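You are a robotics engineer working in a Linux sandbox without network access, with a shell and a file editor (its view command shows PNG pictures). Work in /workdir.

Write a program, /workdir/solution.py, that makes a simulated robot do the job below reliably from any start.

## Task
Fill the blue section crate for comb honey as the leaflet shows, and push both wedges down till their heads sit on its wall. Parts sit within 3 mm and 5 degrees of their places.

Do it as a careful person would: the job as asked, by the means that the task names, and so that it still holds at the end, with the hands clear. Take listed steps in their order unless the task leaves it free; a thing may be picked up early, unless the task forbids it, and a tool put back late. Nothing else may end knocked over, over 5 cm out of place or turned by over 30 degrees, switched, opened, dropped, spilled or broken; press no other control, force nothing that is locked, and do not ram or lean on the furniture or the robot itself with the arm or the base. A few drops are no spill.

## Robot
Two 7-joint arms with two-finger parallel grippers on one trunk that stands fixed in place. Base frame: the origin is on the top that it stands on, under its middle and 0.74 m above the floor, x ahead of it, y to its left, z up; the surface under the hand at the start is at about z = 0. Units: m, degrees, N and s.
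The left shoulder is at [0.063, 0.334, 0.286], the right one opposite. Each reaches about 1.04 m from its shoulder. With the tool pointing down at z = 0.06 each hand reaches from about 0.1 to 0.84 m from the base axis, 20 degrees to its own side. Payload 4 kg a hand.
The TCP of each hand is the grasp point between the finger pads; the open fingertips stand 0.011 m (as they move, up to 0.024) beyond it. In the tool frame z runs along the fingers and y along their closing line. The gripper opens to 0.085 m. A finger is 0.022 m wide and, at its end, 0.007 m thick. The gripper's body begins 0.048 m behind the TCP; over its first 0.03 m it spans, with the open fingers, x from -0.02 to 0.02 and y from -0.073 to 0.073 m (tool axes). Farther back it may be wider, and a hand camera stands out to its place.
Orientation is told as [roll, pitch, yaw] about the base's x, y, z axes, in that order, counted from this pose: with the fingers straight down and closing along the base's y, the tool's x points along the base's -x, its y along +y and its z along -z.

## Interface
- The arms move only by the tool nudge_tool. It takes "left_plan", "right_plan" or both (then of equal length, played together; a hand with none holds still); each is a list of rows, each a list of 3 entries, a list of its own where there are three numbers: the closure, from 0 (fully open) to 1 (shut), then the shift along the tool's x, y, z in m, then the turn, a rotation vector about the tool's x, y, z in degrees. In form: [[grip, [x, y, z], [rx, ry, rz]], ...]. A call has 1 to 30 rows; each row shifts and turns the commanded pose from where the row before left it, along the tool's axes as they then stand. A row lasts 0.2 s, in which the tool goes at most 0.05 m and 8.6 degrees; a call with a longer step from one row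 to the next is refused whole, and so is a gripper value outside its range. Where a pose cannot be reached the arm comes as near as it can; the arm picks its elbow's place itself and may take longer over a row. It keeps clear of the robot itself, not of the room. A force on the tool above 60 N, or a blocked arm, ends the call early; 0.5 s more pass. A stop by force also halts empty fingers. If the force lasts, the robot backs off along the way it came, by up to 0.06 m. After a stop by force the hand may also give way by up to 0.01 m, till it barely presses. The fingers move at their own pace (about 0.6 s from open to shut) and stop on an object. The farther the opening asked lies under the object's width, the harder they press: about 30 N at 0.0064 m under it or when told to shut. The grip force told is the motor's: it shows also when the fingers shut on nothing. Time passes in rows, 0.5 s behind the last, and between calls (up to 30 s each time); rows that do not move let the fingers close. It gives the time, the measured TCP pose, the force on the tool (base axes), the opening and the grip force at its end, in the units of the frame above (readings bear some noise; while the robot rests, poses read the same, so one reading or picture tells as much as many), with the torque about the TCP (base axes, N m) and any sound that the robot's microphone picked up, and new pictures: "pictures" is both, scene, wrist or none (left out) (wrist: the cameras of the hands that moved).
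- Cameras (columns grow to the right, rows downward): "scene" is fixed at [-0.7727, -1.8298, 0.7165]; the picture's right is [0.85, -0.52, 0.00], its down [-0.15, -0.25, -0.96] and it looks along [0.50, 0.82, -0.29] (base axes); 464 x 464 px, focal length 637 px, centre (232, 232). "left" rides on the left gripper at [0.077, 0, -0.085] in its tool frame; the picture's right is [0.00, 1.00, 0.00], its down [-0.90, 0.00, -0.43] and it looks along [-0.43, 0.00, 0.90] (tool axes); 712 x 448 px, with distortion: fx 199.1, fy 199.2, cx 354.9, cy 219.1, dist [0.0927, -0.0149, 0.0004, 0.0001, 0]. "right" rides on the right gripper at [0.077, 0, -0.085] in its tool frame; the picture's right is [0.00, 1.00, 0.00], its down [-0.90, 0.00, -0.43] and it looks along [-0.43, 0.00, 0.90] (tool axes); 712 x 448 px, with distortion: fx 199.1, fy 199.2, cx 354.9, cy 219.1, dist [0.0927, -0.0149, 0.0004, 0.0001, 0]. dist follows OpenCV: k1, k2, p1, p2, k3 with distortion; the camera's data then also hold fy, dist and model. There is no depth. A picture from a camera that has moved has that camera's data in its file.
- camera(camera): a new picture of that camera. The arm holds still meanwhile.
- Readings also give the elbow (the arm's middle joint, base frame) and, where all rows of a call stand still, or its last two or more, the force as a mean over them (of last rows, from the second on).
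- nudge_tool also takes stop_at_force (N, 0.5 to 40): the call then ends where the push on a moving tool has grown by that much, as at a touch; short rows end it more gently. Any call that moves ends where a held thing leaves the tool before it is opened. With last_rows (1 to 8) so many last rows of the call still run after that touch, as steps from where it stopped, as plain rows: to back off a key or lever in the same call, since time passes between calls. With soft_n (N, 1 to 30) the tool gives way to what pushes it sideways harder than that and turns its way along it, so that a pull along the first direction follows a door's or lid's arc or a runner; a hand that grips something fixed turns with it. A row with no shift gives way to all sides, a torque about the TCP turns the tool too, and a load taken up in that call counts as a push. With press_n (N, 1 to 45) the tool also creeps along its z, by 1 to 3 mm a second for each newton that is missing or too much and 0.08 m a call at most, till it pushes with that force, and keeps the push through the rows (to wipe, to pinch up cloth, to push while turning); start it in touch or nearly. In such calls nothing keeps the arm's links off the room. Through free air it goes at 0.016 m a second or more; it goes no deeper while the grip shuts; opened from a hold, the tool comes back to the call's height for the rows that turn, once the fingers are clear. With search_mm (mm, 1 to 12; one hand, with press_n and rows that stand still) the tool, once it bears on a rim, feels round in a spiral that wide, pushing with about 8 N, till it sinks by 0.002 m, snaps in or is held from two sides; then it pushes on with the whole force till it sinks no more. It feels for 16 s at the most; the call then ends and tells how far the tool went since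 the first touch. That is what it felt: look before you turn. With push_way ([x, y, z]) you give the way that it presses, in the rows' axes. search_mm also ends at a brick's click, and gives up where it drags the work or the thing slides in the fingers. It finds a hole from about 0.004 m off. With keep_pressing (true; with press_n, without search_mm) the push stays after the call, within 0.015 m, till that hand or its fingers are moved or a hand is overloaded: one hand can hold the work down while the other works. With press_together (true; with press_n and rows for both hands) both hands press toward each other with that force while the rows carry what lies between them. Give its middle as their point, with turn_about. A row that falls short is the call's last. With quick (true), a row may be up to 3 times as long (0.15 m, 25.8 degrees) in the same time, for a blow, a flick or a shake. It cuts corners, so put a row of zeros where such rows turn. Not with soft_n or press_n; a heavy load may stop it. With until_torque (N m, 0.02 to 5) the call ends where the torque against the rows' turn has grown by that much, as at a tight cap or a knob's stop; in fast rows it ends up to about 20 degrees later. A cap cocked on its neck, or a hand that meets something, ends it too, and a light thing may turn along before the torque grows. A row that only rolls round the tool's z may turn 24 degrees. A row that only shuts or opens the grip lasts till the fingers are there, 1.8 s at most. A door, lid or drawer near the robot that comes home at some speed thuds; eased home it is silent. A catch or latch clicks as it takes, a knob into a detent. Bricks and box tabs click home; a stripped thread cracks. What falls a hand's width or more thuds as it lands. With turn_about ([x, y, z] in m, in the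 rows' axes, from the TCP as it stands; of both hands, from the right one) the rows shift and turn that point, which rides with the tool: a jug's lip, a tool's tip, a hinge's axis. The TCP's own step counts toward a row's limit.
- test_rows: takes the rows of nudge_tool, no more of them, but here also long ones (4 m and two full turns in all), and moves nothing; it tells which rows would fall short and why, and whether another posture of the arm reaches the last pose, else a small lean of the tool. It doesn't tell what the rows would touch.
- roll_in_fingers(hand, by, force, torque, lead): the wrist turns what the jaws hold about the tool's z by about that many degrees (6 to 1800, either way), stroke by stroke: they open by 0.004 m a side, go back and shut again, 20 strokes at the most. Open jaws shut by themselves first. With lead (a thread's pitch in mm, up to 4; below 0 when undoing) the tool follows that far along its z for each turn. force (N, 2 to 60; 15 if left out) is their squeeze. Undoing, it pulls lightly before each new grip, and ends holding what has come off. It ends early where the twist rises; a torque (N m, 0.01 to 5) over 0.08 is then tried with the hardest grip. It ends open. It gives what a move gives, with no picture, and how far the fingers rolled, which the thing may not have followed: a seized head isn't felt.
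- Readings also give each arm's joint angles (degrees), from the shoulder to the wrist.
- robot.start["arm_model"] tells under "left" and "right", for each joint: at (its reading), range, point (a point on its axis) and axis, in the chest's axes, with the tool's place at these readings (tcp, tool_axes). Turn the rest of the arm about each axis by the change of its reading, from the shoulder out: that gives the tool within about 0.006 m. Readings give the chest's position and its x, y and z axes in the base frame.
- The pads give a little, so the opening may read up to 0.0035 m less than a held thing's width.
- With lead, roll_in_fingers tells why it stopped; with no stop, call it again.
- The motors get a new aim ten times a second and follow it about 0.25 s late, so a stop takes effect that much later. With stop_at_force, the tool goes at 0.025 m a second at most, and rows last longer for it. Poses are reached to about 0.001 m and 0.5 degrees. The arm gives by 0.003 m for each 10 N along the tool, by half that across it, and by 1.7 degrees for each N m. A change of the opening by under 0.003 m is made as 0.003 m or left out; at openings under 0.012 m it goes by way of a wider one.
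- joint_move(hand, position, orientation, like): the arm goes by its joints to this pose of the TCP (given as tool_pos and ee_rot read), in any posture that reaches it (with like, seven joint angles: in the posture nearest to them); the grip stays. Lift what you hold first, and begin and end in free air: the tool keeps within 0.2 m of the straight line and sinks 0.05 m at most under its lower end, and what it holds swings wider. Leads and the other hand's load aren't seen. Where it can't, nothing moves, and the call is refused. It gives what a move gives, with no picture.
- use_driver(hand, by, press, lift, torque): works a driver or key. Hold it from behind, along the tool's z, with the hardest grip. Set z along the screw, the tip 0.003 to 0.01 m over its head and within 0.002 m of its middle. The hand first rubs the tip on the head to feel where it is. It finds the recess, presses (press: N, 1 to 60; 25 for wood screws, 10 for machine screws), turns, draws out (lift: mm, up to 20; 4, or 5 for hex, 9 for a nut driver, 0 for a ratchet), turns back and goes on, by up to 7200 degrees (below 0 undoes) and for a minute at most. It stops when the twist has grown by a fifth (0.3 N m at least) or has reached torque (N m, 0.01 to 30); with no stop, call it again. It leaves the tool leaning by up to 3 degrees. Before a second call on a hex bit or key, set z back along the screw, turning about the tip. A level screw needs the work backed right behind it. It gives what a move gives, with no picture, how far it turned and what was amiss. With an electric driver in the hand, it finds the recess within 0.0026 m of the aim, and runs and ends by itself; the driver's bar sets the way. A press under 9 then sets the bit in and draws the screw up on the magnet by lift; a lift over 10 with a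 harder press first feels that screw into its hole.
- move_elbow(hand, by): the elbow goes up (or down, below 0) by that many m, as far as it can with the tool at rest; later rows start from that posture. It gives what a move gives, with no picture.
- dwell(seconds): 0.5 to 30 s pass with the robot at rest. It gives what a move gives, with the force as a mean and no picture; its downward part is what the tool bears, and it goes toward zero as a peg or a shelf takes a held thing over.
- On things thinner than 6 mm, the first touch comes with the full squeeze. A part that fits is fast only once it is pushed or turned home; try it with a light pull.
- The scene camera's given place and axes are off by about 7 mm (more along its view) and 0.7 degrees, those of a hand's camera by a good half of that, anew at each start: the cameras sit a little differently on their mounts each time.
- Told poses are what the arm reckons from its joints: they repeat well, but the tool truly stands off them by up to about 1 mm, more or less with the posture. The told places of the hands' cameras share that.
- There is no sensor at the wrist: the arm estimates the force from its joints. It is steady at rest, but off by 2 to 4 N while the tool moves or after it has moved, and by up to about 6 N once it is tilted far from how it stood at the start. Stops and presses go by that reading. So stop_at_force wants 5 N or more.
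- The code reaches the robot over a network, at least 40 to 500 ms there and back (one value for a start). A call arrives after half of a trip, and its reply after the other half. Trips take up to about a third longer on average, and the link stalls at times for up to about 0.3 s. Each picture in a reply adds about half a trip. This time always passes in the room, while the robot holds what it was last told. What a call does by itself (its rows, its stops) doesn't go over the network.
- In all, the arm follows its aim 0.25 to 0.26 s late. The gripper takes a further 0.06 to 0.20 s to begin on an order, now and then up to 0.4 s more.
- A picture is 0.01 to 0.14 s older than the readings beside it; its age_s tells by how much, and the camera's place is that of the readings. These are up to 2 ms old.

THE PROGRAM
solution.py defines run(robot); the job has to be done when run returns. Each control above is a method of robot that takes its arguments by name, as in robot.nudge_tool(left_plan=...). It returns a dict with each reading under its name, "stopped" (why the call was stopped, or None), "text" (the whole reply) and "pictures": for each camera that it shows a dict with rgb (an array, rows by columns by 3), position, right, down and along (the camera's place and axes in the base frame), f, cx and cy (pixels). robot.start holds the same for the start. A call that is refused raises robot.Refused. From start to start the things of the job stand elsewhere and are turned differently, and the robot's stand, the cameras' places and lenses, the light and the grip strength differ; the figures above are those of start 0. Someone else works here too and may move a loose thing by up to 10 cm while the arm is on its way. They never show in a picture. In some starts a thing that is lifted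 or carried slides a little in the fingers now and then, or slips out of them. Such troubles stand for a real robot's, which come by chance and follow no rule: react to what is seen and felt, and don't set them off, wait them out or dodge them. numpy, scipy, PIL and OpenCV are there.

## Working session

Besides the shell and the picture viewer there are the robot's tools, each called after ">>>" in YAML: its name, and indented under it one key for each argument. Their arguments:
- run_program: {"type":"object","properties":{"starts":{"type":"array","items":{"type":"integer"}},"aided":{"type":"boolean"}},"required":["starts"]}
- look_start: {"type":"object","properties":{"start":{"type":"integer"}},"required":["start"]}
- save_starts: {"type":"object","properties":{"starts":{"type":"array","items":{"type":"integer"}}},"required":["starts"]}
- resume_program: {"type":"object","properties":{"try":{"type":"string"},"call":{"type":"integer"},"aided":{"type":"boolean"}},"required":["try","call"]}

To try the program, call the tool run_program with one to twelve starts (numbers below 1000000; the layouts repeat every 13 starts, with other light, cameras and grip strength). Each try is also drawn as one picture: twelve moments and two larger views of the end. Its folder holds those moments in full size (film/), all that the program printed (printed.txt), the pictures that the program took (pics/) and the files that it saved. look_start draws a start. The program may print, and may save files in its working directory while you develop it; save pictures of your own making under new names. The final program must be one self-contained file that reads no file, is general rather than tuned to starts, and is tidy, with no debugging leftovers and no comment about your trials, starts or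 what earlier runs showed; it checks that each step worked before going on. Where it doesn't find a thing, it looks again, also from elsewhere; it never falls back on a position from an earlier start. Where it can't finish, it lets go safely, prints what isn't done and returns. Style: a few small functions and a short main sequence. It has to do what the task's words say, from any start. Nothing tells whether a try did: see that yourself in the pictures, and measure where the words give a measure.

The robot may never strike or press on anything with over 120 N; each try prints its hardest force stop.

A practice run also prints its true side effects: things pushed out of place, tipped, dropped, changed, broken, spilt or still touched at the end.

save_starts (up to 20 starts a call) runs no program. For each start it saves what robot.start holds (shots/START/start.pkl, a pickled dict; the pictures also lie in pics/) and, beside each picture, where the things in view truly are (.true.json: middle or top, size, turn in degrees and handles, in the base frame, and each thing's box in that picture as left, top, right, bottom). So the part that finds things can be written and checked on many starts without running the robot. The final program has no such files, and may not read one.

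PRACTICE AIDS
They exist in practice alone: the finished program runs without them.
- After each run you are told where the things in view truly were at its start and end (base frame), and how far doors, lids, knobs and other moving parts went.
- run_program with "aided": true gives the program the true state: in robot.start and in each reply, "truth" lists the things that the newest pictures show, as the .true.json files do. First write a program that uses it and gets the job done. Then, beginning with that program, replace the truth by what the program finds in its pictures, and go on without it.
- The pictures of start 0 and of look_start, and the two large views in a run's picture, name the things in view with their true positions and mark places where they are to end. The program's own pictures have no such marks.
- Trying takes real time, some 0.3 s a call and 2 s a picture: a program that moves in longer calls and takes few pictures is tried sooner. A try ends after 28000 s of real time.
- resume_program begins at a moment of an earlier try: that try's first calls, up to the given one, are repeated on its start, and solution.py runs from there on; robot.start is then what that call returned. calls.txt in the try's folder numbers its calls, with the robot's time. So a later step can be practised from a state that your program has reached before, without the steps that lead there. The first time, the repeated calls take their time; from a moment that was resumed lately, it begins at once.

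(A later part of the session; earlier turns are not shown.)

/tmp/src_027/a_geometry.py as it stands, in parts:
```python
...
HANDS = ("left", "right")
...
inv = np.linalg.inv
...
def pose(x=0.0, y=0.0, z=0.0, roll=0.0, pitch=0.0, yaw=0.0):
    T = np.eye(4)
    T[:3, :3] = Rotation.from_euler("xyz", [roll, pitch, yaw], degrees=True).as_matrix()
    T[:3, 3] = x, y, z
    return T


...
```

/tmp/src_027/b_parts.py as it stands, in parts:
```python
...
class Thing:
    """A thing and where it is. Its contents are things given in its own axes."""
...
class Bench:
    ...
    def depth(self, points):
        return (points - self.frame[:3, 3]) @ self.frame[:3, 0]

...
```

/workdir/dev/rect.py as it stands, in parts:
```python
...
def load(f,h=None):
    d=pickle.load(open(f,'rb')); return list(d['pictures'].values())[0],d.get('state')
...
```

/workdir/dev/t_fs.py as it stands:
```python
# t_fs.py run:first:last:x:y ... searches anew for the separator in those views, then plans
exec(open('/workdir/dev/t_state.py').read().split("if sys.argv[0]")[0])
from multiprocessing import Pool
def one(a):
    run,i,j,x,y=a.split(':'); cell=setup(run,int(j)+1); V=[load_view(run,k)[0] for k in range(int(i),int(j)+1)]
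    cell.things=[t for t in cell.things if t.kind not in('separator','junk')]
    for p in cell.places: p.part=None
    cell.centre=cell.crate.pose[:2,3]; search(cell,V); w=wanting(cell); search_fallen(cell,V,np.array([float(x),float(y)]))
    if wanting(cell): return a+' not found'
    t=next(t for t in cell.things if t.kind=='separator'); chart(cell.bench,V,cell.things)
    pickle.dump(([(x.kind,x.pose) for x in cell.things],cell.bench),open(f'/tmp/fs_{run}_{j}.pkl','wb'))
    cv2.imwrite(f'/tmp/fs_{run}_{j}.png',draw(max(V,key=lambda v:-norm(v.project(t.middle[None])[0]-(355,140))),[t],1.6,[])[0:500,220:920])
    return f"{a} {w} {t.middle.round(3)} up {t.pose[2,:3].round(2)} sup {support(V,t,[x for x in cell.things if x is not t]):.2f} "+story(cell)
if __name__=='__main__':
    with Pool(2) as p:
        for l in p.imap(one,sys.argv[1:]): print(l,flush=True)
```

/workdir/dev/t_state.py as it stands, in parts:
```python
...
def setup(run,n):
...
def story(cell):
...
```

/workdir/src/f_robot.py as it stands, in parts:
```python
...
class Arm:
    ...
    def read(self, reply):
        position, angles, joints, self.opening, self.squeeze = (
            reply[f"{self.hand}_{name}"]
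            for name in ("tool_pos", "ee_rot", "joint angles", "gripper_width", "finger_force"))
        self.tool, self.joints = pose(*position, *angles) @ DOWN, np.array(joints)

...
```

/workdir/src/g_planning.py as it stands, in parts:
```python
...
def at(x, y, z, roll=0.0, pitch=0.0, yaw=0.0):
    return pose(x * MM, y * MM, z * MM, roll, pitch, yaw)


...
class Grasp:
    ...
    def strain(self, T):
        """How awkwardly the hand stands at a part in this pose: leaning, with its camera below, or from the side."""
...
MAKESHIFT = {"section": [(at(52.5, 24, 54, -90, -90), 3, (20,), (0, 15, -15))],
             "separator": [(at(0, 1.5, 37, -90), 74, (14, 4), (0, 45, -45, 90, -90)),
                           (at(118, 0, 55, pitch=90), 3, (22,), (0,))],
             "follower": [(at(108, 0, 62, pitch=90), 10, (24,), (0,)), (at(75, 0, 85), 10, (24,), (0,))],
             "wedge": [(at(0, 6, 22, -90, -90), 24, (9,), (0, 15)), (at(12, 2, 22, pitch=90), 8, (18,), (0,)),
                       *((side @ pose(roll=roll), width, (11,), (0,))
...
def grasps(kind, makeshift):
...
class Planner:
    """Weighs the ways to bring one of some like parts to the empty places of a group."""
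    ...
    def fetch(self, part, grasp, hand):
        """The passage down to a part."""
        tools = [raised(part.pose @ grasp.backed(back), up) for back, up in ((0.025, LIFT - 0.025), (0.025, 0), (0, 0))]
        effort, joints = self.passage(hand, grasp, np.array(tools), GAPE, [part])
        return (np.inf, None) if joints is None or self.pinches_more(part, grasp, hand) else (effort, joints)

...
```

```bash
cd /workdir; cat src/g_planning.py
```

```text
# ---------------------------------------------------------------- planning

OUT_OF_REACH = 100


def at(x, y, z, roll=0.0, pitch=0.0, yaw=0.0):
    return pose(x * MM, y * MM, z * MM, roll, pitch, yaw)


@dataclass(eq=False)
class Place:
    """Where a part belongs, in the crate's axes: x along it, -y towards the wall with the ribs."""
    name: str
    kind: str
    pose: np.ndarray
    part: Thing = None

    def way(self, side, beside):
        """The part's poses on its way in, in legs, from above the crate to where it is let go.

        Each tight gap is entered one side at a time: the part is set lightly against that side before it passes the
        other. A board dips the end at which it is held, a section uses the separator and its neighbour."""
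        x, y, z = self.pose[:3, 3] / MM
        away, against, dip = -3 * side, 1.6 * side, 3 * side
        if self.kind == "separator":
            return [[at(0, y, 110)], [at(0, y, 81)], [at(0, y, 58), at(away, y, 38, pitch=dip)],
                    [at(away, y, 24, pitch=dip), at(against, y, 24, pitch=dip), at(against, y, 18)],
                    [at(0, y, z + 0.3)]]
        if self.kind == "follower":
            return [[at(away, y - 10, 130)], [at(away, y - 10, 86, pitch=dip), at(away, y - 4, 86, pitch=dip)],
                    [at(away, y - 4, 74.5, pitch=dip), at(against, y - 4, 74.5, pitch=dip), at(against, y - 4, 67)],
                    [at(0, y - 3, 9)], [at(0, y + 0.4, z + 0.5)]]
        if self.kind == "wedge":
            return [[at(x, y - 4, 120)], [at(x, y - 4, 81), at(x, y + 3.3, 81)],
                    [at(x, y + 3.3, 72), at(x, y + 0.6, z + 29)]]
        clear, down, last = x + np.sign(x) * np.array((3, -1.2, -0.3) if beside else (-3.5, -3.5, 0.5))
        if y > 0:
            return [[at(clear, y + 3, 125)], [at(clear, y + 3, 83)], [at(down, y - 1.4, 81), at(down, y - 1.4, 68)],
                    [at((down + x) / 2, y - 0.3, 10)], [at(last, y - 0.3, z + 0.3)]]
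        # The front row leans outward, which leaves room for a finger between the rows.
        legs = [[(clear, 118)], [(clear, 78)], [(down, 76), (down, 63)], [((down + x) / 2, 5)], [(last, 0)]]
        return [[at(u, y, z + 3.6, roll=8) @ at(0, 0, up) for u, up in leg] for leg in legs]

    def tools(self, grasp, beside=False):
        """The tool's poses on that way, for a tool pose in the place's axes."""
        return [[T @ grasp for T in leg] for leg in self.way(1 if grasp[0, 3] > 0 else -1, beside)]


class Stop(Place):
    """Where a part is set down to be taken anew."""

    def way(self, side, beside):
        return [[raised(self.pose, height)] for height in (LIFT, 0.04, 0.002)]


def leaflet_steps():
    """The places, in groups that are filled one after the other."""
    return [[Place("the separator", "separator", at(0, 11, 13.5))],
            [Place("a section of the back row", "section", at(x, 37, 5)) for x in (-54.5, 54.5)],
            [Place("a section of the front row", "section", at(x, -15, 5)) for x in (-54.5, 54.5)],
            [Place("the follower", "follower", at(0, -44, 5))],
            [Place("a wedge", "wedge", at(x, -59.5, 23)) for x in (-65, 65)]]


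@dataclass(eq=False)
class Grasp:
    """The tool's pose in a part's axes, and the way off the side that the fingers reach over."""
    pose: np.ndarray
    out: np.ndarray
    width: float
    effort: float

    def backed(self, distance):
        return pose(*distance * self.out) @ self.pose

    def strain(self, T):
        """How awkwardly the hand stands at a part in this pose: leaning, with its camera below, or from the side."""
        camera, _, fingers_up = T[2, :3] @ self.pose[:3, :3]
        lean = np.degrees(np.arccos(np.clip(-fingers_up, -1, 1)))
        if lean >= 100:
            return np.inf
        return lean / 20 + 4 * ramp(lean, 55, 90) + 2 * max(0, -camera) + 3 * (1 - T[2, :3] @ self.out)


# A hold is a pose on a side of the part (z out of it, y the closing line), the width there,
# how deep the fingers may reach, and where along that side. The makeshift ones only serve to reach a stop.
HOLDS = {"section": [(at(0, 0, 108), 48, (22, 18), (0, 25, -25, 42, -42))],
         "separator": [(at(0, 0, 74), 3, (27, 18), (0, 60, -60, 85, -85))],
         "follower": [(at(0, 0, 135), 10, (24, 18), (0,)), (at(0, 5, 110, -90, -90), 56, (10,), (0,))],
         "wedge": [(at(0, 0, 82, yaw=90), 24, (26, 18), (0, 4, -4)), (at(0, 0, 82), 20, (26, 18), (0,)),
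                   (at(0, 10, 67, -90, -90), 24, (17,), (0,)), (at(12, 0, 67, pitch=90), 20, (20,), (0,))]}
MAKESHIFT = {"section": [(at(52.5, 24, 54, -90, -90), 3, (20,), (0, 15, -15))],
             "separator": [(at(0, 1.5, 37, -90), 74, (14, 4), (0, 45, -45, 90, -90)),
                           (at(118, 0, 55, pitch=90), 3, (22,), (0,))],
             "follower": [(at(108, 0, 62, pitch=90), 10, (24,), (0,)), (at(75, 0, 85), 10, (24,), (0,))],
             "wedge": [(at(0, 6, 22, -90, -90), 24, (9,), (0, 15)), (at(12, 2, 22, pitch=90), 8, (18,), (0,)),
                       *((side @ pose(roll=roll), width, (11,), (0,))
                         for side, width, _, _ in HOLDS["wedge"][2:] for roll in (20, -20))]}
# Roll and pitch at which parts rest on the bench so that they can be taken from there to their places.
RESTS = {"section": [(0, 0), (0, 90), (0, 180), (0, 270)], "separator": [], "follower": [(90, 0)],
         "wedge": [(90, 0), (-90, 0), (0, 90), (0, -90)]}


@lru_cache
def grasps(kind, makeshift):
    found = []
    for side, width, depths, offsets in (MAKESHIFT if makeshift else HOLDS)[kind]:
        sides = [side] if side[2, 2] > 0.9 and not makeshift else [S @ side for S in symmetries(kind)]
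        for side, offset, tilt, yaw, depth in product(sides, offsets, range(-70, 71, 10), (0, 180), depths):
            tips = at(offset, 0, 11 * abs(np.sin(np.radians(tilt))) - depth, pitch=tilt)
            T = side @ tips @ pose(yaw=yaw) @ DOWN @ pose(z=-fingertip(width * MM))
            found.append(Grasp(T, side[:3, 2], width * MM, abs(offset) / 25 + 3 * (depth < depths[0])))
    return found


def rests(part):
    """A part's resting poses about the origin that have about the same side up as it has now."""
    middle = Thing(part.kind, np.eye(4)).points.mean(0)
    poses = [pose(roll=roll, pitch=pitch) @ pose(*-middle) for roll, pitch in RESTS[part.kind]]
    likeness = [T[2, :3] @ part.pose[2, :3] for T in poses]
    poses = [T for T, like in zip(poses, likeness) if like > max(likeness) - 0.3]
    return [raised(T, -Thing(part.kind, T).points[:, 2].min()) for T in poses]


def stop_poses(cell, part):
    """Where a part might be set down: a board in its rack, all but sections on something tall, any on bare bench."""
    random, bench = np.random.default_rng(len(cell.tries)), cell.bench
    for stand in cell.things:
        if stand.kind == "board rack" and part.kind in ("separator", "follower"):
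            yield stand.pose @ at(0, 25 if part.kind == "follower" else -25, 10)
    for yaw, stand in product(range(0, 360, 30), cell.things):
        if stand.kind in ("crate", "section") and stand.pose[2, 2] > 0.99 and part.kind == "separator":
            yield stand.pose @ pose(z=stand.shape.high[2], yaw=yaw) @ at(0, 37, 1.5, roll=90)
    for number, rest in product(range(1000), rests(part)):
        T = pose(yaw=random.uniform(0, 360)) @ rest
        if part.kind != "section" and number < 40:
            yield cell.crate.pose @ at(random.uniform(-70, 70), 11, 113.5) @ T
        T = pose(*random.normal(part.middle[:2], 0.08 + number / 4000)) @ T
        if bench.clearance(Thing(part.kind, T).points).min() > 0.025 and bench.depth(T[:3, 3]) < BENCH_WIDTH - 0.1:
            yield T


def stops(cell, part):
    """The first of those poses at which nothing else is."""
    room = Room(cell.bench, [thing for thing in cell.things if thing is not part], None)
    free = (T for T in stop_poses(cell, part) if room.gap(Thing(part.kind, T).points).min() > -0.002)
    return [Stop("a stop", part.kind, inv(cell.crate.pose) @ T) for T in islice(free, 80)]


def passage(room, hand, tools, opening, load=np.zeros((0, 3))):
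    """How awkward it is to pass these tool poses, and the posture to begin in, which has room for a load's points."""
    options = [(np.inf, None)]
    for swivel in (0, 20, -20, 40, -40):
        joints = posture(hand, tools, swivel)
        play = joint_room(joints).min()
        if play > 4 and np.ptp(joints, axis=0).max() < 90 and abs(swivel) / 10 < options[-1][0]:
            gap = room.robot_gap(hand, joints, hand_points(opening)).min()
            if gap > 0.022 and room.robot_gap(hand, joints[0], load)[0] > 0.004:
                options.append((abs(swivel) / 10 + 5 * ramp(gap, 0.06, 0.022) + 3 * ramp(play, 15, 4), joints[0]))
    effort, joints = min(options, key=lambda option: option[0])
    gap = -1 if joints is None else room.thing_gap(tools, hand_points(opening, 0.005)).min()
    return (effort + 3 * ramp(gap, 0.005, 0.001), joints) if gap > 0.001 else (np.inf, None)


@dataclass
class Plan:
    """How a part gets to a place. Without a hand, it doesn't."""
    effort: float
    part: Thing
    place: Place
    hand: str = None
    grasp: Grasp = None
    flip: np.ndarray = None
    over_part: np.ndarray = None
    over_place: np.ndarray = None


class Planner:
    """Weighs the ways to bring one of some like parts to the empty places of a group."""

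    def __init__(self, cell, parts, group):
        self.cell, self.crate, self.parts, self.kind = cell, cell.crate, parts, group[0].kind
        self.due = [place for place in group if not place.part]
        self.empty = [place for place in cell.places if place.kind == self.kind and not place.part]
        self.fetch, self.bring, self.pair = (lru_cache(None)(method) for method in (self.fetch, self.bring, self.pair))

    def room(self, hand, more=()):
        """What is in a hand's way. Of several parts, any may still be there."""
        things = {*(thing for thing in self.cell.things if [thing] != self.parts), *more}
        return Room(self.cell.bench, list(things), self.cell.rest[other(hand)])

    def passage(self, hand, grasp, tools, gape, more):
        load = Thing(self.kind, inv(grasp.pose))
        return passage(self.room(hand, more), hand, tools, grasp.width + gape, load.points)

    def pinches_more(self, part, grasp, hand):
        """Whether the fingers would shut on something else along with the part."""
        room = self.room(hand)
        room.things = [thing for thing in room.things if thing is not part]
        return room.thing_gap(part.pose @ grasp.backed(0.003), fingers(grasp.width).surface(0.005))[0] < MM / 2

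    def fetch(self, part, grasp, hand):
        """The passage down to a part."""
        tools = [raised(part.pose @ grasp.backed(back), up) for back, up in ((0.025, LIFT - 0.025), (0.025, 0), (0, 0))]
        effort, joints = self.passage(hand, grasp, np.array(tools), GAPE, [part])
        return (np.inf, None) if joints is None or self.pinches_more(part, grasp, hand) else (effort, joints)

    def bring(self, place, grasp, hand, flip):
        """The passage down to a place and off the part there, with the places filled that come before it."""
        legs, leaving = (place.tools(pose(yaw=flip) @ grasp.backed(back)) for back in (0, BACK_OFF))
        tools = self.crate.pose @ np.array([leg[0] for leg in legs[:-1]] + legs[-1] + leaving[-1])
        before = self.due if place in self.empty and place not in self.due else []
        return self.passage(hand, grasp, tools, RELEASE, [Thing(self.kind, self.crate.pose @ p.pose) for p in before])

    def holds(self, part, place):
        """Efforts, grasps and flips for a part and a place, the easiest first.

        A section that leans may roll between the fingers, so it only goes to a stop."""
        options = grasps(self.kind, False)
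        if isinstance(place, Stop):
            options = options + grasps(self.kind, True)
        elif self.kind == "section" and abs(part.pose[2, 1]) > 0.2:
            options = []
        options = [(grasp.effort + grasp.strain(part.pose) + grasp.strain(place.pose @ pose(yaw=flip)), grasp, flip)
                   for flip in ((0,) if self.kind == "wedge" else (0, 180)) for grasp in options]
        return sorted(options, key=lambda option: option[0])

    def times_tried(self, hand, tool):
        earlier = [plan.part.pose @ plan.grasp.pose for plan in self.cell.tries if plan.hand == hand]
        return sum((apart(T, tool) < (0.02, 25)).all() for T in earlier)

    def pair(self, part, place):
        """The best plan for a part and a place."""
        best = Plan(OUT_OF_REACH, part, place)
        for (effort, grasp, flip), hand in product(self.holds(part, place), HANDS):
            if effort < best.effort and effort + self.fetch(part, grasp, hand)[0] < best.effort:
                first, over_part = self.fetch(part, grasp, hand)
                second, over_place = self.bring(place, grasp, hand, flip)
                swing = 0 if over_place is None else np.abs(over_part - over_place).max() / 120
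                effort += first + second + swing + 5 * self.times_tried(hand, part.pose @ grasp.pose)
                if effort < best.effort:
                    best = Plan(effort, part, place, hand, grasp, pose(yaw=flip), over_part, over_place)
        return best

    def straight_in(self):
        """A plan for a place that is due, chosen so that the other parts can still reach theirs, or None."""
        orders = [list(map(self.pair, self.parts, order)) for order in permutations(self.empty, len(self.parts))]
        for order in sorted(orders, key=lambda order: sum(plan.effort for plan in order)):
            for plan in sorted(order, key=lambda plan: -plan.effort):
                if plan.hand and plan.place in self.due:
                    return plan

    def by_stop(self):
        """A plan for a stop from which a part can go straight in, or None."""
        def efforts():
            for plan in (self.pair(part, stop) for part in self.parts for stop in stops(self.cell, part)):
                if plan.hand:
                    there = Thing(self.kind, self.crate.pose @ plan.place.pose).top_up()
                    yield plan.effort + min(self.pair(there, place).effort for place in self.due), plan

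        ways = islice((way for way in efforts() if way[0] < OUT_OF_REACH), 8)
        return min(ways, key=lambda way: way[0], default=(None, None))[1]


def propped(part, crate):
    """Whether a part leans, lies on something or has fallen into the crate."""
    inside = (np.abs(apply(inv(crate.pose), part.points)) < crate.shape.high)[:, :2].all(1).any()
    return inside or np.abs(part.pose[2, :3]).max() < 0.99 or part.points[:, 2].min() > 0.02


def plan_next(cell):
    """A plan for a part of the kind that is next. A propped one comes first, before its prop is taken away."""
    group = next(group for group in cell.steps if not all(place.part for place in group))
    parts = [thing for thing in cell.things if thing.kind == group[0].kind]
    first = [part for part in parts if propped(part, cell.crate)]
    for choice in [first, parts] if 0 < len(first) < len(parts) else [parts]:
        planner = Planner(cell, choice, group)
        if plan := planner.straight_in() or planner.by_stop():
            return plan
    raise Trouble(f"no hand can take the {group[0].kind}")


def plan_press(cell, head):
    """The hand, its posture above a wedge, and the tool pose at which shut fingertips have the wedge's head home."""
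    options = []
    for tilt, hand, yaw in product((0, 15, -15, 30, -30), HANDS, range(0, 360, 30)):
        if all(abs(tilt) / 5 < option[0] for option in options):
            tips = raised(head, 0.011 * abs(np.sin(np.radians(tilt)))) @ pose(yaw=yaw) @ pose(pitch=tilt)
            tool = tips @ DOWN @ pose(z=-fingertip(0))
            way = np.array([raised(tool, height) for height in (0.12, 0.08, 0.04, 0.02, 0.003)])
            effort, joints = passage(Room(cell.bench, cell.things, cell.rest[other(hand)]), hand, way, 0)
            if joints is not None:
                effort += abs(tilt) / 5 + np.abs(joints - cell.arms[hand].joints).max() / 120
                options.append((effort, hand, joints, tool))
    if not options:
        raise Trouble("no hand can press a wedge")
    return min(options, key=lambda option: option[0])[1:]
```

```bash
cd /workdir; cat src/h_job.py; python dev/build.py hooks; OMP_NUM_THREADS=1 timeout 560 python dev/t_fs.py 028_start27:14:22:0.15:0.06 028_start37:14:22:0.28:0.47 028_start36:14:26:0.2:0.59
```

```text
# ---------------------------------------------------------------- knowing where things are

STOCK = {"crate": 1, "section": 4, "separator": 1, "follower": 1, "wedge rack": 1, "wedge": 2}


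def park_both(cell):
    views = []
    for arm in sorted(cell.arms.values(), key=lambda arm: -abs(arm.tool[1, 3])):
        cell.park(arm)
        views += cell.look(arm)
    return views


def blue_spot(views, bench):
    grid = plane(0.05, 0.01)
    blue = sum(ndimage.gaussian_filter(view.shows("blue", grid), 5) for view in views)
    return grid.reshape(-1, 3)[(blue * (bench.depth(grid) > 0.26)).argmax(), :2]


def get_bearings(cell):
    """Finds the bench and the crate's whereabouts, and learns how the hands' cameras sit and see. Gives their views."""
    for arm in cell.arms.values():
        arm.rise(LEAFLET_HEIGHT + 0.03)
    views = cell.start_views + park_both(cell)
    cell.bench = find_bench(views)
    cell.centre = blue_spot(views, cell.bench)
    views += cell.survey(cell.centre, 0.48, 7)
    for arm in cell.arms.values():
        calibrate(arm.camera, views)
        balance(arm.camera, views, cell.bench)
    cell.bench, cell.start_views = find_bench(views), None
    return [view for view in views if view.camera is not cell.scene_camera]


def missing(cell, kind):
    return STOCK[kind] - sum(thing.kind == kind for thing in (*cell.things, *cell.contents()))


def wanting(cell):
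    return [kind for kind in ("crate", *PARTS) if missing(cell, kind)]


def search(cell, views):
    """Adds the missing things that the views show standing. The separator can only stand in its rack."""
    known = list(cell.things)
    for kind in STOCK:
        if missing(cell, kind) and kind == "wedge":
            for rack in [thing for thing in cell.things if thing.kind == "wedge rack"]:
                cell.things += wedges_in(rack, views, [thing for thing in cell.things if thing is not rack])
        elif missing(cell, kind):
            model = Thing(kind, None, cell.contents() if kind == "crate" else ())
            cell.things += find(views, model, missing(cell, kind), cell.things, cell.bench, cell.centre)
            fit(views, {thing: seen_from(thing.pose, STANDING) for thing in cell.things}, (), TURNED_MOUNT, BLURS[2:])
        if missing(cell, "crate"):
            return
        cell.centre = cell.crate.pose[:2, 3]
    boards = [thing for kind in ("separator", "follower") for thing in cell.things if thing.kind == kind]
    if len(boards) == 2 and (rack := rack_under(*boards)):
        cell.things = [thing for thing in cell.things if thing.kind != rack.kind] + [rack]
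    else:
        cell.things = [thing for thing in cell.things if thing.kind != "separator" or thing in known]


def search_fallen(cell, views, spot):
    """Adds the missing parts that the views show lying round a spot."""
    for kind in PARTS:
        while missing(cell, kind) and (part := find_fallen(views, kind, cell.room("left"), spot)):
            cell.things.append(part)


def take_stock(cell):
    """Looks the bench over, forgets what isn't where it was, and searches for what is missing from ever more places."""
    views = get_bearings(cell) if cell.start_views else park_both(cell) + cell.survey(cell.centre, 0.48, 7)
    lost = [thing for thing in cell.things if not locate(cell, views, thing) and thing.kind != "board rack"]
    cell.things = [thing for thing in cell.things if thing not in lost]
    search(cell, views)
    lost = [arm.dropped for arm in cell.arms.values() if arm.dropped] + lost
    spots = [(thing.middle[:2], 0.15) for thing in lost[:3]]
    for spot, radius in spots + [(cell.centre + aside * cell.bench.frame[:2, 1], 0.25) for aside in (0, 0.3, -0.3)]:
        if wanting(cell):
            views += cell.survey(spot, radius, 4)
            search(cell, views)
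            if not missing(cell, "crate"):
                search_fallen(cell, views, spot)
    if wanting(cell):
        raise Trouble("can't find the " + " and the ".join(wanting(cell)))
    chart(cell.bench, views, cell.things)


def locate(cell, views, thing):
    """Corrects the pose of a resting thing. Tells whether the views show it."""
    others = [t for t in cell.things if t is not thing] + [arm.held() for arm in cell.arms.values() if arm.load]
    share, seen = best_fit(views, around(thing), others, OTHER_ARM)
    if share > SEEN:
        thing.pose = seen.pose
    return share > SEEN


def confirm(cell, views, thing):
    if not locate(cell, views, thing):
        raise Trouble(f"the {thing.kind} isn't where it was")


def locate_load(cell, views, arm):
    """Corrects how the load sits in the fingers, where it may have slid and swung. Tells whether the views show it."""
    pads, crate = arm.tool @ pose(z=0.012), cell.crate
    firm, loose = (seen_from(arm.load.pose, slack(0.5 + 6 * k, 0.5, 0.5 + 6 * k, 0.4, 0.4 + 4 * k, 0.4))
                   for k in (0, 1 if len(views) > 1 else 0.2))
    slides = [(0, 0, firm, BLURS), (0, 0, loose, BLURS[2:]), (0, 0, loose, BLURS)]
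    slides += [(0, 0, FALLEN, (8, *BLURS))] if arm.load.kind == "section" else []
    slides += [(drop, swing, loose, BLURS) for swing in (0, 8, -8, 16, -16, 26, -26, 38, -38) for drop in (0.003, 0.01)]
    guesses = (({Thing(arm.load.kind, raised(pads @ pose(pitch=swing) @ inv(pads) @ arm.held().pose, -drop)): play,
                 replace(crate): slack(1, 1, 1, 0.2, 0.2, 0.5)}, blurs) for drop, swing, play, blurs in slides)
    share, held, seen = best_fit(views, guesses, [thing for thing in cell.things if thing is not crate], OTHER_ARM, 3)
    if share > SEEN:
        arm.load.pose = inv(arm.tool) @ crate.pose @ inv(seen.pose) @ held.pose
    return share > SEEN


def seated(cell, views, place, limits):
    """Measures a packed part against the crate. Tells whether it sits within a distance and an angle of its place."""
    crate = replace(cell.crate, contents=tuple(part for part in cell.crate.contents if part is not place.part))
    guesses = [({Thing(place.kind, raised(crate.pose @ place.pose, up)): SEATED, replace(crate): SEATED}, blurs)
               for up, blurs in ((0, BLURS[2:]), (0, BLURS), (0.008, BLURS), (0.016, BLURS), (0.024, BLURS))]
    share, part, crate = best_fit(views, guesses, [thing for thing in cell.things if thing.kind != "crate"], OTHER_ARM)
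    seen = inv(crate.pose) @ part.pose
    if share > SEEN:
        cell.pack(place, seen)
    return share > SEEN and (apart(seen, place.pose) < limits).all()


# ---------------------------------------------------------------- the job

MOST_TROUBLES, MOST_FETCHES = 14, 28


def pick(cell, plan):
    """Takes a part and lifts it. A hand that meets something or misses backs out the way it came."""
    arm, part, grasp = cell.arms[plan.hand], plan.part, plan.grasp

    def approach(distance):
        confirm(cell, cell.look(arm), part)
        return arm.feel([part.pose @ grasp.backed(distance)])

    cell.park(cell.arms[other(plan.hand)])
    arm.grip(grasp.width + GAPE)
    cell.travel(arm, plan.over_part)
    if not approach(BACK_OFF):
        raise Trouble(f"the hand met something near the {part.kind}")
    outside = arm.tool
    if not (approach(0) and arm.take(part, grasp)):
        arm.grip(grasp.width + GAPE)
        arm.feel([outside])
        raise Trouble(f"the hand got no hold of the {part.kind}")
    cell.things.remove(part)
    if not arm.feel([raised(arm.tool, 0.06)]):
        raise Trouble(f"the {part.kind} is stuck")
    arm.move(raised(arm.aim, LIFT - 0.06))


def post_watcher(cell, arm, tools):
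    """Brings the free hand to where it sees the load from the side, while the arm passes these tool poses."""
    watcher = cell.arms[other(arm.hand)]
    watcher.grip(FULL_OPENING)
    now, low = cell.room(watcher.hand), posture(arm.hand, tools[-1])[0]
    stages = [(now, arm.held().middle - 0.04 * UP)]
    if np.isfinite(low).all():
        stages.append((replace(now, other_arm=low), tools[-1][:3, 3] * (1, 1, 0) + 0.085 * UP))
    for joints in islice(cell.side_posts(watcher, arm.tool[:3, 1], stages), 4):
        with suppress(Trouble):
            cell.travel(watcher, joints)
            return [watcher]
    return []


def misfit(cell, eyes, goal, hidden=False):
    """Looks, and tells how far the load's farthest corner is from where a pose in the crate's axes puts it.

    Where the crate may hide the load and it doesn't show, it counts as sitting in the fingers as last seen."""
    views, arm = cell.look(*eyes), eyes[0]
    confirm(cell, views, cell.crate)
    if not (locate_load(cell, views, arm) or hidden):
        raise Trouble(f"lost sight of the {arm.load.kind} in the hand")
    corners = arm.load.shape.corners.reshape(-1, 3)
    return norm(apply(arm.held().pose, corners) - apply(cell.crate.pose @ goal, corners)).max()


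def lower(cell, eyes, legs):
    """Takes the load through the legs of its way in, looking after each. Tells whether it arrived, else backs out."""
    arm, height = eyes[0], eyes[0].tool[2, 3]

    def carry(leg, last):
        free = arm.feel([cell.crate.pose @ T @ inv(arm.load.pose) for T in leg], 0.004)
        return free, misfit(cell, eyes, leg[-1], last)

    misfit(cell, eyes, legs[0][0])
    for number, leg in enumerate(legs):
        last = leg is legs[-1]
        free, off = carry(leg, last)
        if free and off > 0.002 and (number < 2 or len(leg) == 1):
            free, off = carry(leg[-1:], last)
        if off > (0.007 if last and arm.load.kind == "wedge" else 0.004) or not (free or last):
            arm.feel([raised(arm.tool, height - arm.tool[2, 3])])
            return False
    return True


def insert(cell, plan):
    arm, place = cell.arms[plan.hand], plan.place
    cell.travel(arm, plan.over_place)
    beside = any(mate.part for group in cell.steps if place in group for mate in group)
    planned = place.tools(plan.flip @ plan.grasp.pose, beside)
    eyes = [arm] + post_watcher(cell, arm, [cell.crate.pose @ leg[-1] for leg in planned])
    legs = [[T @ inv(plan.grasp.pose) for T in leg] for leg in planned]
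    if not any(lower(cell, eyes, legs) for _ in range(3)):
        raise Trouble(f"the {place.kind} doesn't go in")
    arm.release()
    cell.pack(place, place.pose)
    if not seated(cell, cell.look(*eyes), place, (0.03 if place.kind == "wedge" else 0.007, 10)):
        cell.unpack(place)
        raise Trouble(f"{place.name} doesn't stay in its place")


def set_down(cell, arm, above, target):
    """Carries the load to a posture above a pose, sets it down there and lets go."""
    cell.travel(arm, above)
    eyes = [arm] + post_watcher(cell, arm, [target @ inv(arm.load.pose)])
    for height in (0.06, 0.037, 0.01, 0):
        locate_load(cell, cell.look(*eyes), arm)
        if not arm.feel([raised(target, height) @ inv(arm.load.pose)]):
            break
    cell.things.append(arm.held().top_up())
    arm.release()


def fetch_next(cell):
    """Brings the next part into the crate or to a stop. If that fails with the part still in the hand, it goes back."""
    if len(cell.tries) >= MOST_FETCHES:
        raise Trouble("too many tries")
    plan = plan_next(cell)
    cell.tries.append(plan)
    arm = cell.arms[plan.hand]
    try:
        pick(cell, plan)
        if isinstance(plan.place, Stop):
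            set_down(cell, arm, plan.over_place, cell.crate.pose @ plan.place.pose @ plan.flip)
        else:
            insert(cell, plan)
    except Trouble:
        with suppress(Trouble):
            if arm.load:
                arm.rise()
                cell.park(cell.arms[other(plan.hand)])
                set_down(cell, arm, plan.over_part, plan.part.pose)
        raise


def press(cell, place):
    """Pushes a wedge down with the shut fingertips till they feel its head sit on the wall."""
    before = cell.crate.pose
    hand, above, seat = plan_press(cell, before @ place.pose @ pose(z=SHAPES["wedge"].high[2]))
    arm = cell.arms[hand]
    cell.park(cell.arms[other(hand)])
    arm.grip(0)
    cell.travel(arm, above)
    confirm(cell, cell.look(arm), cell.crate)
    seat = cell.crate.pose @ inv(before) @ seat
    arm.feel([raised(seat, 0.035)])
    for force in (20, 35):
        arm.feel([raised(seat, -0.0004 * force)], 0.003, force)
        left = arm.tool[2, 3] - seat[2, 3]
        arm.move(raised(seat, max(left, 0) + 0.005))
        if left < 0.002:
            return arm.move(raised(seat, 0.08))
    raise Trouble("a wedge doesn't go down")


def inspect(cell):
    """Measures the parts in the crate but the separator, which the sections hide. A wedge amiss is to be set anew."""
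    views = cell.survey(cell.crate.pose[:2, 3], 0.15, 4)
    confirm(cell, views, cell.crate)
    amiss = [place for place in cell.places[1:] if not seated(cell, views, place, (0.004, 5))]
    for place in amiss:
        if place.kind == "wedge":
            cell.unpack(place)
    if amiss:
        raise Trouble("out of place: " + ", ".join(place.name for place in amiss))


def free_hands(cell):
    """Lowers what a hand still holds till it rests, lets go, and lifts the hands clear."""
    for arm in cell.arms.values():
        with suppress(Trouble):
            if arm.load:
                arm.feel([raised(arm.tool, -arm.held().points[:, 2].min())])
            if arm.squeeze > 5:
                arm.release()
            arm.rise(0.24)


def run(robot):
    cell, troubles = Cell(robot, leaflet_steps()), []
    while len(troubles) < MOST_TROUBLES and all(troubles.count(trouble) < 3 for trouble in troubles):
        try:
            take_stock(cell)
            while not all(place.part for place in cell.places):
                fetch_next(cell)
            for place in cell.steps[-1]:
                press(cell, place)
            inspect(cell)
            return print("The crate is filled and wedged.")
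        except (Trouble, robot.Refused) as trouble:
            print("Trouble:", trouble)
            troubles.append((str(trouble), len(cell.tries)))
            free_hands(cell)
    left_out = ", ".join(place.name for place in cell.places if not place.part)
    print("Not done:", left_out or "seating all parts and the wedges")
1926 lines
028_start27:14:22:0.15:0.06 ['separator'] [0.185 0.049 0.077] up [-0.  1. -0.] sup 0.83 STOP z108 l e7 w74 lean 10>10 | in l e19 w3 lean 90>20 165s
028_start37:14:22:0.28:0.47 ['separator'] [0.308 0.5   0.03 ] up [-0.    0.64  0.77] sup 0.83 in l e9 w3 lean 44>20 3s
028_start36:14:26:0.2:0.59 ['separator'] [0.234 0.623 0.009] up [0.   0.99 0.14] sup 0.83 ** no hand can take the separator 9s
```

View /tmp/fs_028_start36_26.png

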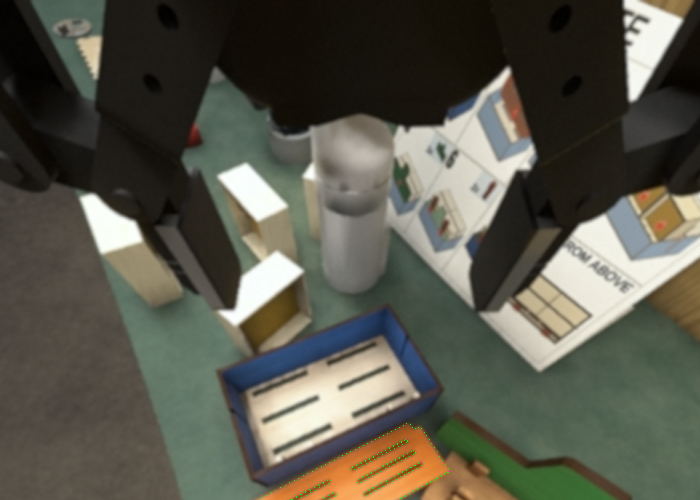

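```bash
cd /workdir; cat dev/t_state.py; cat dev/t_mc.py; cat dev/slips.py; cat dev/build.py
```

```text
# plans offline from the state of a run's view: t_state.py run:view ...
exec(open('/workdir/dev/lib.py').read()); exec(open('/workdir/dev/fake.py').read())
import time,os
cv2.setNumThreads(1)
def setup(run,n):
    v,th,_=load_view(run,n); st=pickle.load(open(f'/workdir/shots/{[0,1,2,3,4,5,6,20,8,9,10,11,12][start_of(run)%13]}/start.pkl','rb'))
    cell=Cell(Fake(st),leaflet_steps()); cell.bench=Bench(*v.d['bench']); park_both(cell); cell.things=th
    views=[load_view(run,i)[0] for i in range(max(3,n-13),n)]; keep=cell.bench.stations,cell.bench.feet; chart(cell.bench,views,th); cell.bench.stations,cell.bench.feet=keep
    for p in cell.places: p.part=next((c for c in cell.crate.contents if c.kind==p.kind and norm((c.pose-p.pose)[:3,3])<0.03),None)
    last=max([i for i,g in enumerate(cell.steps) if any(p.part for p in g)],default=0)
    for g in cell.steps[:last]:
        for p in g: p.part=p.part or Thing(p.kind,p.pose)
    return cell
def show(p): 
    a,b=p.part.pose@p.grasp.pose,p.place.pose@p.flip@p.grasp.pose
    return f"{'STOP z%.0f'%(p.place.pose[2,3]*1000) if isinstance(p.place,Stop) else 'in'} {p.hand[0]} e{p.effort:.0f} w{p.grasp.width*1000:.0f} lean {np.degrees(np.arccos(-a[2,2].clip(-1,1))):.0f}>{np.degrees(np.arccos(-b[2,2].clip(-1,1))):.0f}"
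def story(cell):
    global take_stock
    t0=time.time(); out=[]; take_stock=lambda c:None
    try:
        for _ in range(4):
            p=plan_next(cell); cell.tries.append(p)
            out.append(show(p)); arm=cell.arms[p.hand]
            cell.park(cell.arms[other(p.hand)]); arm.grip(p.grasp.width+GAPE); cell.travel(arm,p.over_part)
            cell.things.remove(p.part); arm.empty=0; arm.load=Thing(p.part.kind,inv(p.grasp.pose)); cell.travel(arm,p.over_place); arm.load=None
            if not isinstance(p.place,Stop): break
            cell.things.append(Thing(p.part.kind,cell.crate.pose@p.place.pose@p.flip).top_up())
    except Trouble as e: out.append('** '+str(e))
    return ' | '.join(out)+f' {time.time()-t0:.0f}s'
if sys.argv[0].endswith('t_state.py'):
  for a in sys.argv[1:]:
    run,n=a.split(':'); print(a,story(setup(run,int(n))),flush=True)
# fallen parts at random: is there a plan?
exec(open('/workdir/dev/t_state.py').read().split("if sys.argv[0]")[0])
from multiprocessing import Pool
import re,warnings; warnings.simplefilter('ignore')
RUNS={0:'021_start208',1:'021_start196',2:'022_start301',3:'021_start198',4:'021_start199',5:'022_start304',6:'021_start201',7:'020_start20',8:'021_start203',9:'020_start9',10:'021_start205',11:'021_start206',12:'021_start207'}
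LIE={'wedge':[(90,0),(-90,0),(0,90),(0,-90)],'section':[(90,0),(90,0),(0,0)],'separator':[(90,0)],'follower':[(90,0),(-90,0)]}
def make(lay,kind,seed):
    run=RUNS[lay]; rnd=np.random.default_rng([lay,seed,len(kind)])
    n=int(re.search(r'v(\d+)',open(f'/workdir/runs/{run}/log.txt').read().split('PLAN')[1]).group(1))
    cell=setup(run,n); first=list(cell.things); order=[p for p in cell.places]; k=[i for i,p in enumerate(order) if p.kind==kind]; k=k[rnd.integers(len(k))]
    for p in order[:k]:
        cell.things.remove(rnd.permutation([t for t in cell.things if t.kind==p.kind])[0]); cell.pack(p,p.pose)
    part=rnd.permutation([t for t in cell.things if t.kind==kind])[0]; cell.things.remove(part)
    a,b=part.middle[:2],cell.crate.pose[:2,3]
    while True:
        r,p=LIE[kind][rnd.integers(len(LIE[kind]))]
        T=pose(yaw=rnd.uniform(0,360))@pose(roll=r,pitch=p)@pose(*-part.shape.middle)
        T=pose(*rnd.normal(a+rnd.random()*(b-a),0.06),-Thing(kind,T).points[:,2].min())@T; t=Thing(kind,T).top_up(); pts=apply(t.pose,t.shape.surface(0.01))
        if Room(cell.bench,cell.things,None).gap(pts+0.002*UP).min()>0 and cell.bench.depth(t.middle)<0.68 and min(norm((pts-s)[:,:2]).min() for s in (*SHOULDER.values(),0))>0.055: break
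    others=[x for x in cell.things if x.kind==kind]
    for x,p in zip(others,[p for p in order[k+1:] if p.kind==kind]): cell.things.remove(x); cell.pack(p,p.pose)
    if kind=='section':
        for i,p in enumerate(order[1:5]): p.part=None
        for p in order[1:4]: cell.pack(p,p.pose)
    g=apply(cell.bench.frame,plane(0.0,CHART_STEP,(BENCH_WIDTH/2,0),(BENCH_WIDTH/2,CHART_REACH))); free=cell.bench.bare>0
    for x in first:
        if x not in cell.things and x.kind=='section': free|=x.shape.distance(apply(inv(x.pose),g))<0.025
    free&=t.shape.distance(apply(inv(t.pose),g))>0.005; cell.bench.bare=ndimage.distance_transform_edt(free)*CHART_STEP
    cell.things.append(t); return cell,t
def one(a):
    cell,t=make(*a); room=Room(cell.bench,[x for x in cell.things if x is not t],None)
    near=min(room.things,key=lambda x:x.shape.distance(apply(inv(x.pose),t.points)).min())
    s=f"{a} {t.middle[:2].round(2)} up {t.pose[2,:3].round()} depth {cell.bench.depth(t.middle):.2f} {near.kind} {near.shape.distance(apply(inv(near.pose),t.points)).min()*1000:.0f} post {min(norm((t.middle-s)[:2]) for s in (*SHOULDER.values(),0)):.2f}: "
    return s+story(cell)
if __name__=='__main__':
    jobs=eval(sys.argv[1])
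    with Pool(2,maxtasksperchild=4) as p:
        for l in p.imap(one,jobs): print(l,flush=True)

# ---- dev: lets parts slip on their way, to practise the recovery
_DROP={}
@_wrap(Cell,'travel')
def _(old,cell,arm,goal):
    k=sum(bool(p.part) for p in cell.places)+_DROP['skipped']
    if not (arm.load and k in _DROP['at']): return old(cell,arm,goal)
    _DROP['at'].remove(k); rnd=_DROP['rnd']
    way=joint_line(route(cell.room(arm.hand),arm.hand,arm.joints,goal,arm.points(),arm.load),1)
    i=min(int(rnd.uniform(0.0,0.75)*len(way)),len(way)-1); old(cell,arm,way[i])
    rows=[arm.aim]
    for T in links(arm.hand,way[i:])[2]:
        if len(rows)<6 and (apart(rows[-1],T)>(0.028,5)).any(): rows+=straight([rows[-1],T],0.045)
    rows=(rows[1:]+[rows[-1]]*8)[:8]
    load,a=arm.load,arm.closure; log('DROP',load.kind,arm.held().middle); arm.load=None; arm.closure=max(0,1-(arm.opening+0.008+0.012*(load.kind=="separator"))/0.085)
    arm.follow(rows); arm.load=load; arm.closure=a; arm.follow([arm.aim]); arm.follow([arm.aim])
    raise Trouble('did not fall')
def run(robot):
    rnd=np.random.default_rng(int(abs(robot.start['left_tool_pos'][0]+robot.start['right_tool_pos'][1])*1e5)+SEED)
    _DROP.update(rnd=rnd,skipped=0,at=AT(rnd)); last=max(_DROP['at'])
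    cell,troubles=Cell(robot,leaflet_steps()),[]
    while len(troubles)<12:
        try:
            take_stock(cell)
            while sum(bool(p.part) for p in cell.places)+_DROP['skipped']<=last or any(propped(t,cell.crate) or t.pose[2,2]<0.9 for t in cell.things if t.kind=='section'): fetch_next(cell)
            return print('end, skipped',_DROP['skipped'])
        except Trouble as t:
            print('Trouble:',t); troubles.append((str(t),len(cell.tries))); free_hands(cell)
            empty=[p for p in cell.places if not p.part]
            if empty and troubles[-2:]==[troubles[-1]]*2:
                p=empty[0]; log('SKIP',p.name); print('skip',p.name); _DROP['skipped']+=1; troubles.append(''); STOCK[p.kind]-=1
                if p.kind!='separator': return
                cell.places.remove(p); [g.remove(p) for g in cell.steps if p in g]
                odd=[x for x in cell.things if x.kind==p.kind]
                if missing(cell,p.kind)<0:
                    x=min(odd,key=lambda x:x.pose[2,2]); x.kind,x.contents='junk',(Thing(p.kind,np.eye(4)),)
SHAPES['junk']=Solid([block((-1,1),(-1,1),(0,1))]); SEED=4
AT=lambda rnd:{0,int(rnd.integers(1,5))}
import glob,sys
s=''.join(open(f).read().rstrip('\n')+'\n\n' for f in sorted(glob.glob('/workdir/src/*.py'))).rstrip('\n')+'\n'
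for f in sys.argv[1:]: s+=open('/workdir/dev/'+f+'.py').read()
open('/workdir/solution.py','w').write(s); compile(s,'s','exec'); print(len(s.split('\n')),'lines')
```

```bash
cd /workdir; cat > /tmp/t36.py <<'E'
exec(open('/workdir/dev/t_state.py').read().split("if sys.argv[0]")[0])
cell=setup('028_start36',27)
th,bench=pickle.load(open('/tmp/fs_028_start36_26.pkl','rb'))
cell.things=[Thing(k,p) for k,p in th]; cell.bench=bench
for p in cell.places: p.part=None
sep=next(t for t in cell.things if t.kind=='separator')
for t in cell.things: print(t.kind, (inv(sep.pose)@np.r_[t.middle,1])[:3].round(3), t.pose[2,:3].round(2))
print('depth',cell.bench.depth(sep.middle))
for off in (90,97,104):
    MAKESHIFT['separator'][0]=(at(0,1.5,37,-90),74,(14,4),(off,-off)); grasps.cache_clear()
    pl=Planner(cell,[sep],cell.steps[0]); ok=[]
    for g in grasps('separator',True)+grasps('separator',False):
        if g.strain(sep.pose)<20:
            for h in HANDS:
                e=pl.fetch(sep,g,h)[0]
                if e<50: ok.append((round(e+g.strain(sep.pose),1),h,g.width,g.pose[:3,3].round(3)))
    print(off,len(ok),sorted(ok,key=lambda x:x[0])[:3])
E
OMP_NUM_THREADS=1 python /tmp/t36.py
```

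```text
crate [ 0.031  0.044 -0.067] [0.   0.01 1.  ]
section [-0.129  0.105 -0.374] [-0. -0.  1.]
section [ 0.     0.079 -0.198] [-0. -0.  1.]
section [ 0.05   0.102 -0.355] [-0.  0.  1.]
section [ 0.181  0.104 -0.371] [-0. -0.  1.]
follower [0.174 0.055 0.135] [-0. -0.  1.]
wedge rack [-0.016  0.007  0.136] [ 0. -0.  1.]
wedge [-0.026  0.032  0.105] [0. 0. 1.]
wedge [-0.002  0.023  0.171] [0. 0. 1.]
board rack [ 0.15  -0.003  0.137] [0. 0. 1.]
separator [-0.     0.     0.037] [0.   0.99 0.14]
depth 0.5240049577610008
90 0 []
97 7 [(np.float64(3.9), 'left', 0.074, array([-0.102,  0.015,  0.037])), (np.float64(4.8), 'left', 0.074, array([-0.104,  0.016,  0.037])), (np.float64(5.2), 'left', 0.074, array([-0.102,  0.015,  0.037]))]
104 9 [(np.float64(3.0), 'left', 0.074, array([-0.107,  0.014,  0.037])), (np.float64(3.8), 'left', 0.074, array([-0.107,  0.014,  0.037])), (np.float64(3.9), 'left', 0.074, array([-0.109,  0.015,  0.037]))]
```

```bash
cd /workdir; python - <<'E'
exec(open('dev/ed.py').read())
import inspect
s=open('src/g_planning.py').read()
s=s.replace("(14, 4), (0, 45, -45, 90, -90)","(14, 4), (0, 50, -50, 97, -97)")
open('src/g_planning.py','w').write(s)
E
python dev/build.py hooks; cat > /tmp/t36b.py <<'E'
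exec(open('/workdir/dev/t_state.py').read().split("if sys.argv[0]")[0])
cell=setup('028_start36',27)
th,bench=pickle.load(open('/tmp/fs_028_start36_26.pkl','rb'))
cell.things=[Thing(k,p) for k,p in th]; cell.bench=bench
for p in cell.places: p.part=None
print(story(cell))
E
OMP_NUM_THREADS=1 python /tmp/t36b.py; OMP_NUM_THREADS=1 timeout 520 python dev/t_mc.py "[(l,'separator',s) for s in (0,1) for l in range(13)]"
```

```text
1926 lines
STOP z107 l e13 w74 lean 22>20 | in l e15 w3 lean 90>10 42s
(0, 'separator', 0) [-0.01 -0.53] up [0. 1. 0.] depth 0.65 wedge rack 54 post 0.22: STOP z109 r e13 w74 lean 20>20 | in l e20 w3 lean 90>0 100s
(1, 'separator', 0) [ 0.29 -0.08] up [0. 1. 0.] depth 0.31 board rack 2 post 0.30: ** no hand can take the separator 11s
(2, 'separator', 0) [0.2  0.66] up [0. 1. 0.] depth 0.44 crate 1 post 0.35: STOP z109 l e8 w74 lean 0>0 | in l e17 w3 lean 90>10 86s
(3, 'separator', 0) [ 0.12 -0.13] up [0. 1. 0.] depth 0.36 follower 7 post 0.17: STOP z109 l e11 w74 lean 10>10 | in l e17 w3 lean 90>30 54s
(4, 'separator', 0) [ 0.29 -0.18] up [0. 1. 0.] depth 0.53 wedge rack -1 post 0.27: STOP z109 l e13 w74 lean 0>0 | in l e19 w3 lean 90>20 76s
(5, 'separator', 0) [0.76 0.35] up [0. 1. 0.] depth 0.58 wedge rack 10 post 0.70: STOP z109 l e9 w74 lean 0>0 | in r e19 w3 lean 90>40 82s
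(6, 'separator', 0) [ 0.25 -0.45] up [0. 1. 0.] depth 0.39 follower 27 post 0.22: STOP z109 r e12 w74 lean 10>10 | in l e18 w3 lean 90>0 100s
(7, 'separator', 0) [0.58 0.42] up [0. 1. 0.] depth 0.40 board rack 3 post 0.53: STOP z108 l e10 w74 lean 10>10 | in r e18 w3 lean 90>10 78s
(8, 'separator', 0) [0.21 0.8 ] up [0. 1. 0.] depth 0.51 board rack 10 post 0.49: STOP z109 l e14 w74 lean 20>20 | in l e17 w3 lean 90>20 83s
(9, 'separator', 0) [ 0.13 -0.16] up [0. 1. 0.] depth 0.37 board rack 5 post 0.18: STOP z76 l e17 w74 lean 20>20 | in l e30 w3 lean 90>10 50s
(10, 'separator', 0) [-0.    0.68] up [0. 1. 0.] depth 0.29 board rack 9 post 0.36: STOP z109 l e17 w74 lean 10>10 | in l e15 w3 lean 90>10 47s
(11, 'separator', 0) [0.09 0.49] up [0. 1. 0.] depth 0.33 board rack 12 post 0.17: STOP z110 l e15 w74 lean 30>29 | in r e16 w3 lean 90>10 70s
```

```bash
cd /workdir; python dev/build.py; python dev/lint.py; cp -r src /tmp/src_029; cp solution.py /tmp/solution_029.py; grep -n "print(\|open(\|pickle\|truth" solution.py
```

```text
1845 lines
unused top ['run']
unused methods []
unused attrs set()
turned undefined {'angles'}
tumbles long 30
route long 50
__init__ long 28
way unused {'side', 'beside'}
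1838:            return print("The crate is filled and wedged.")
1840:            print("Trouble:", trouble)
1844:    print("Not done:", left_out or "seating all parts and the wedges")
```

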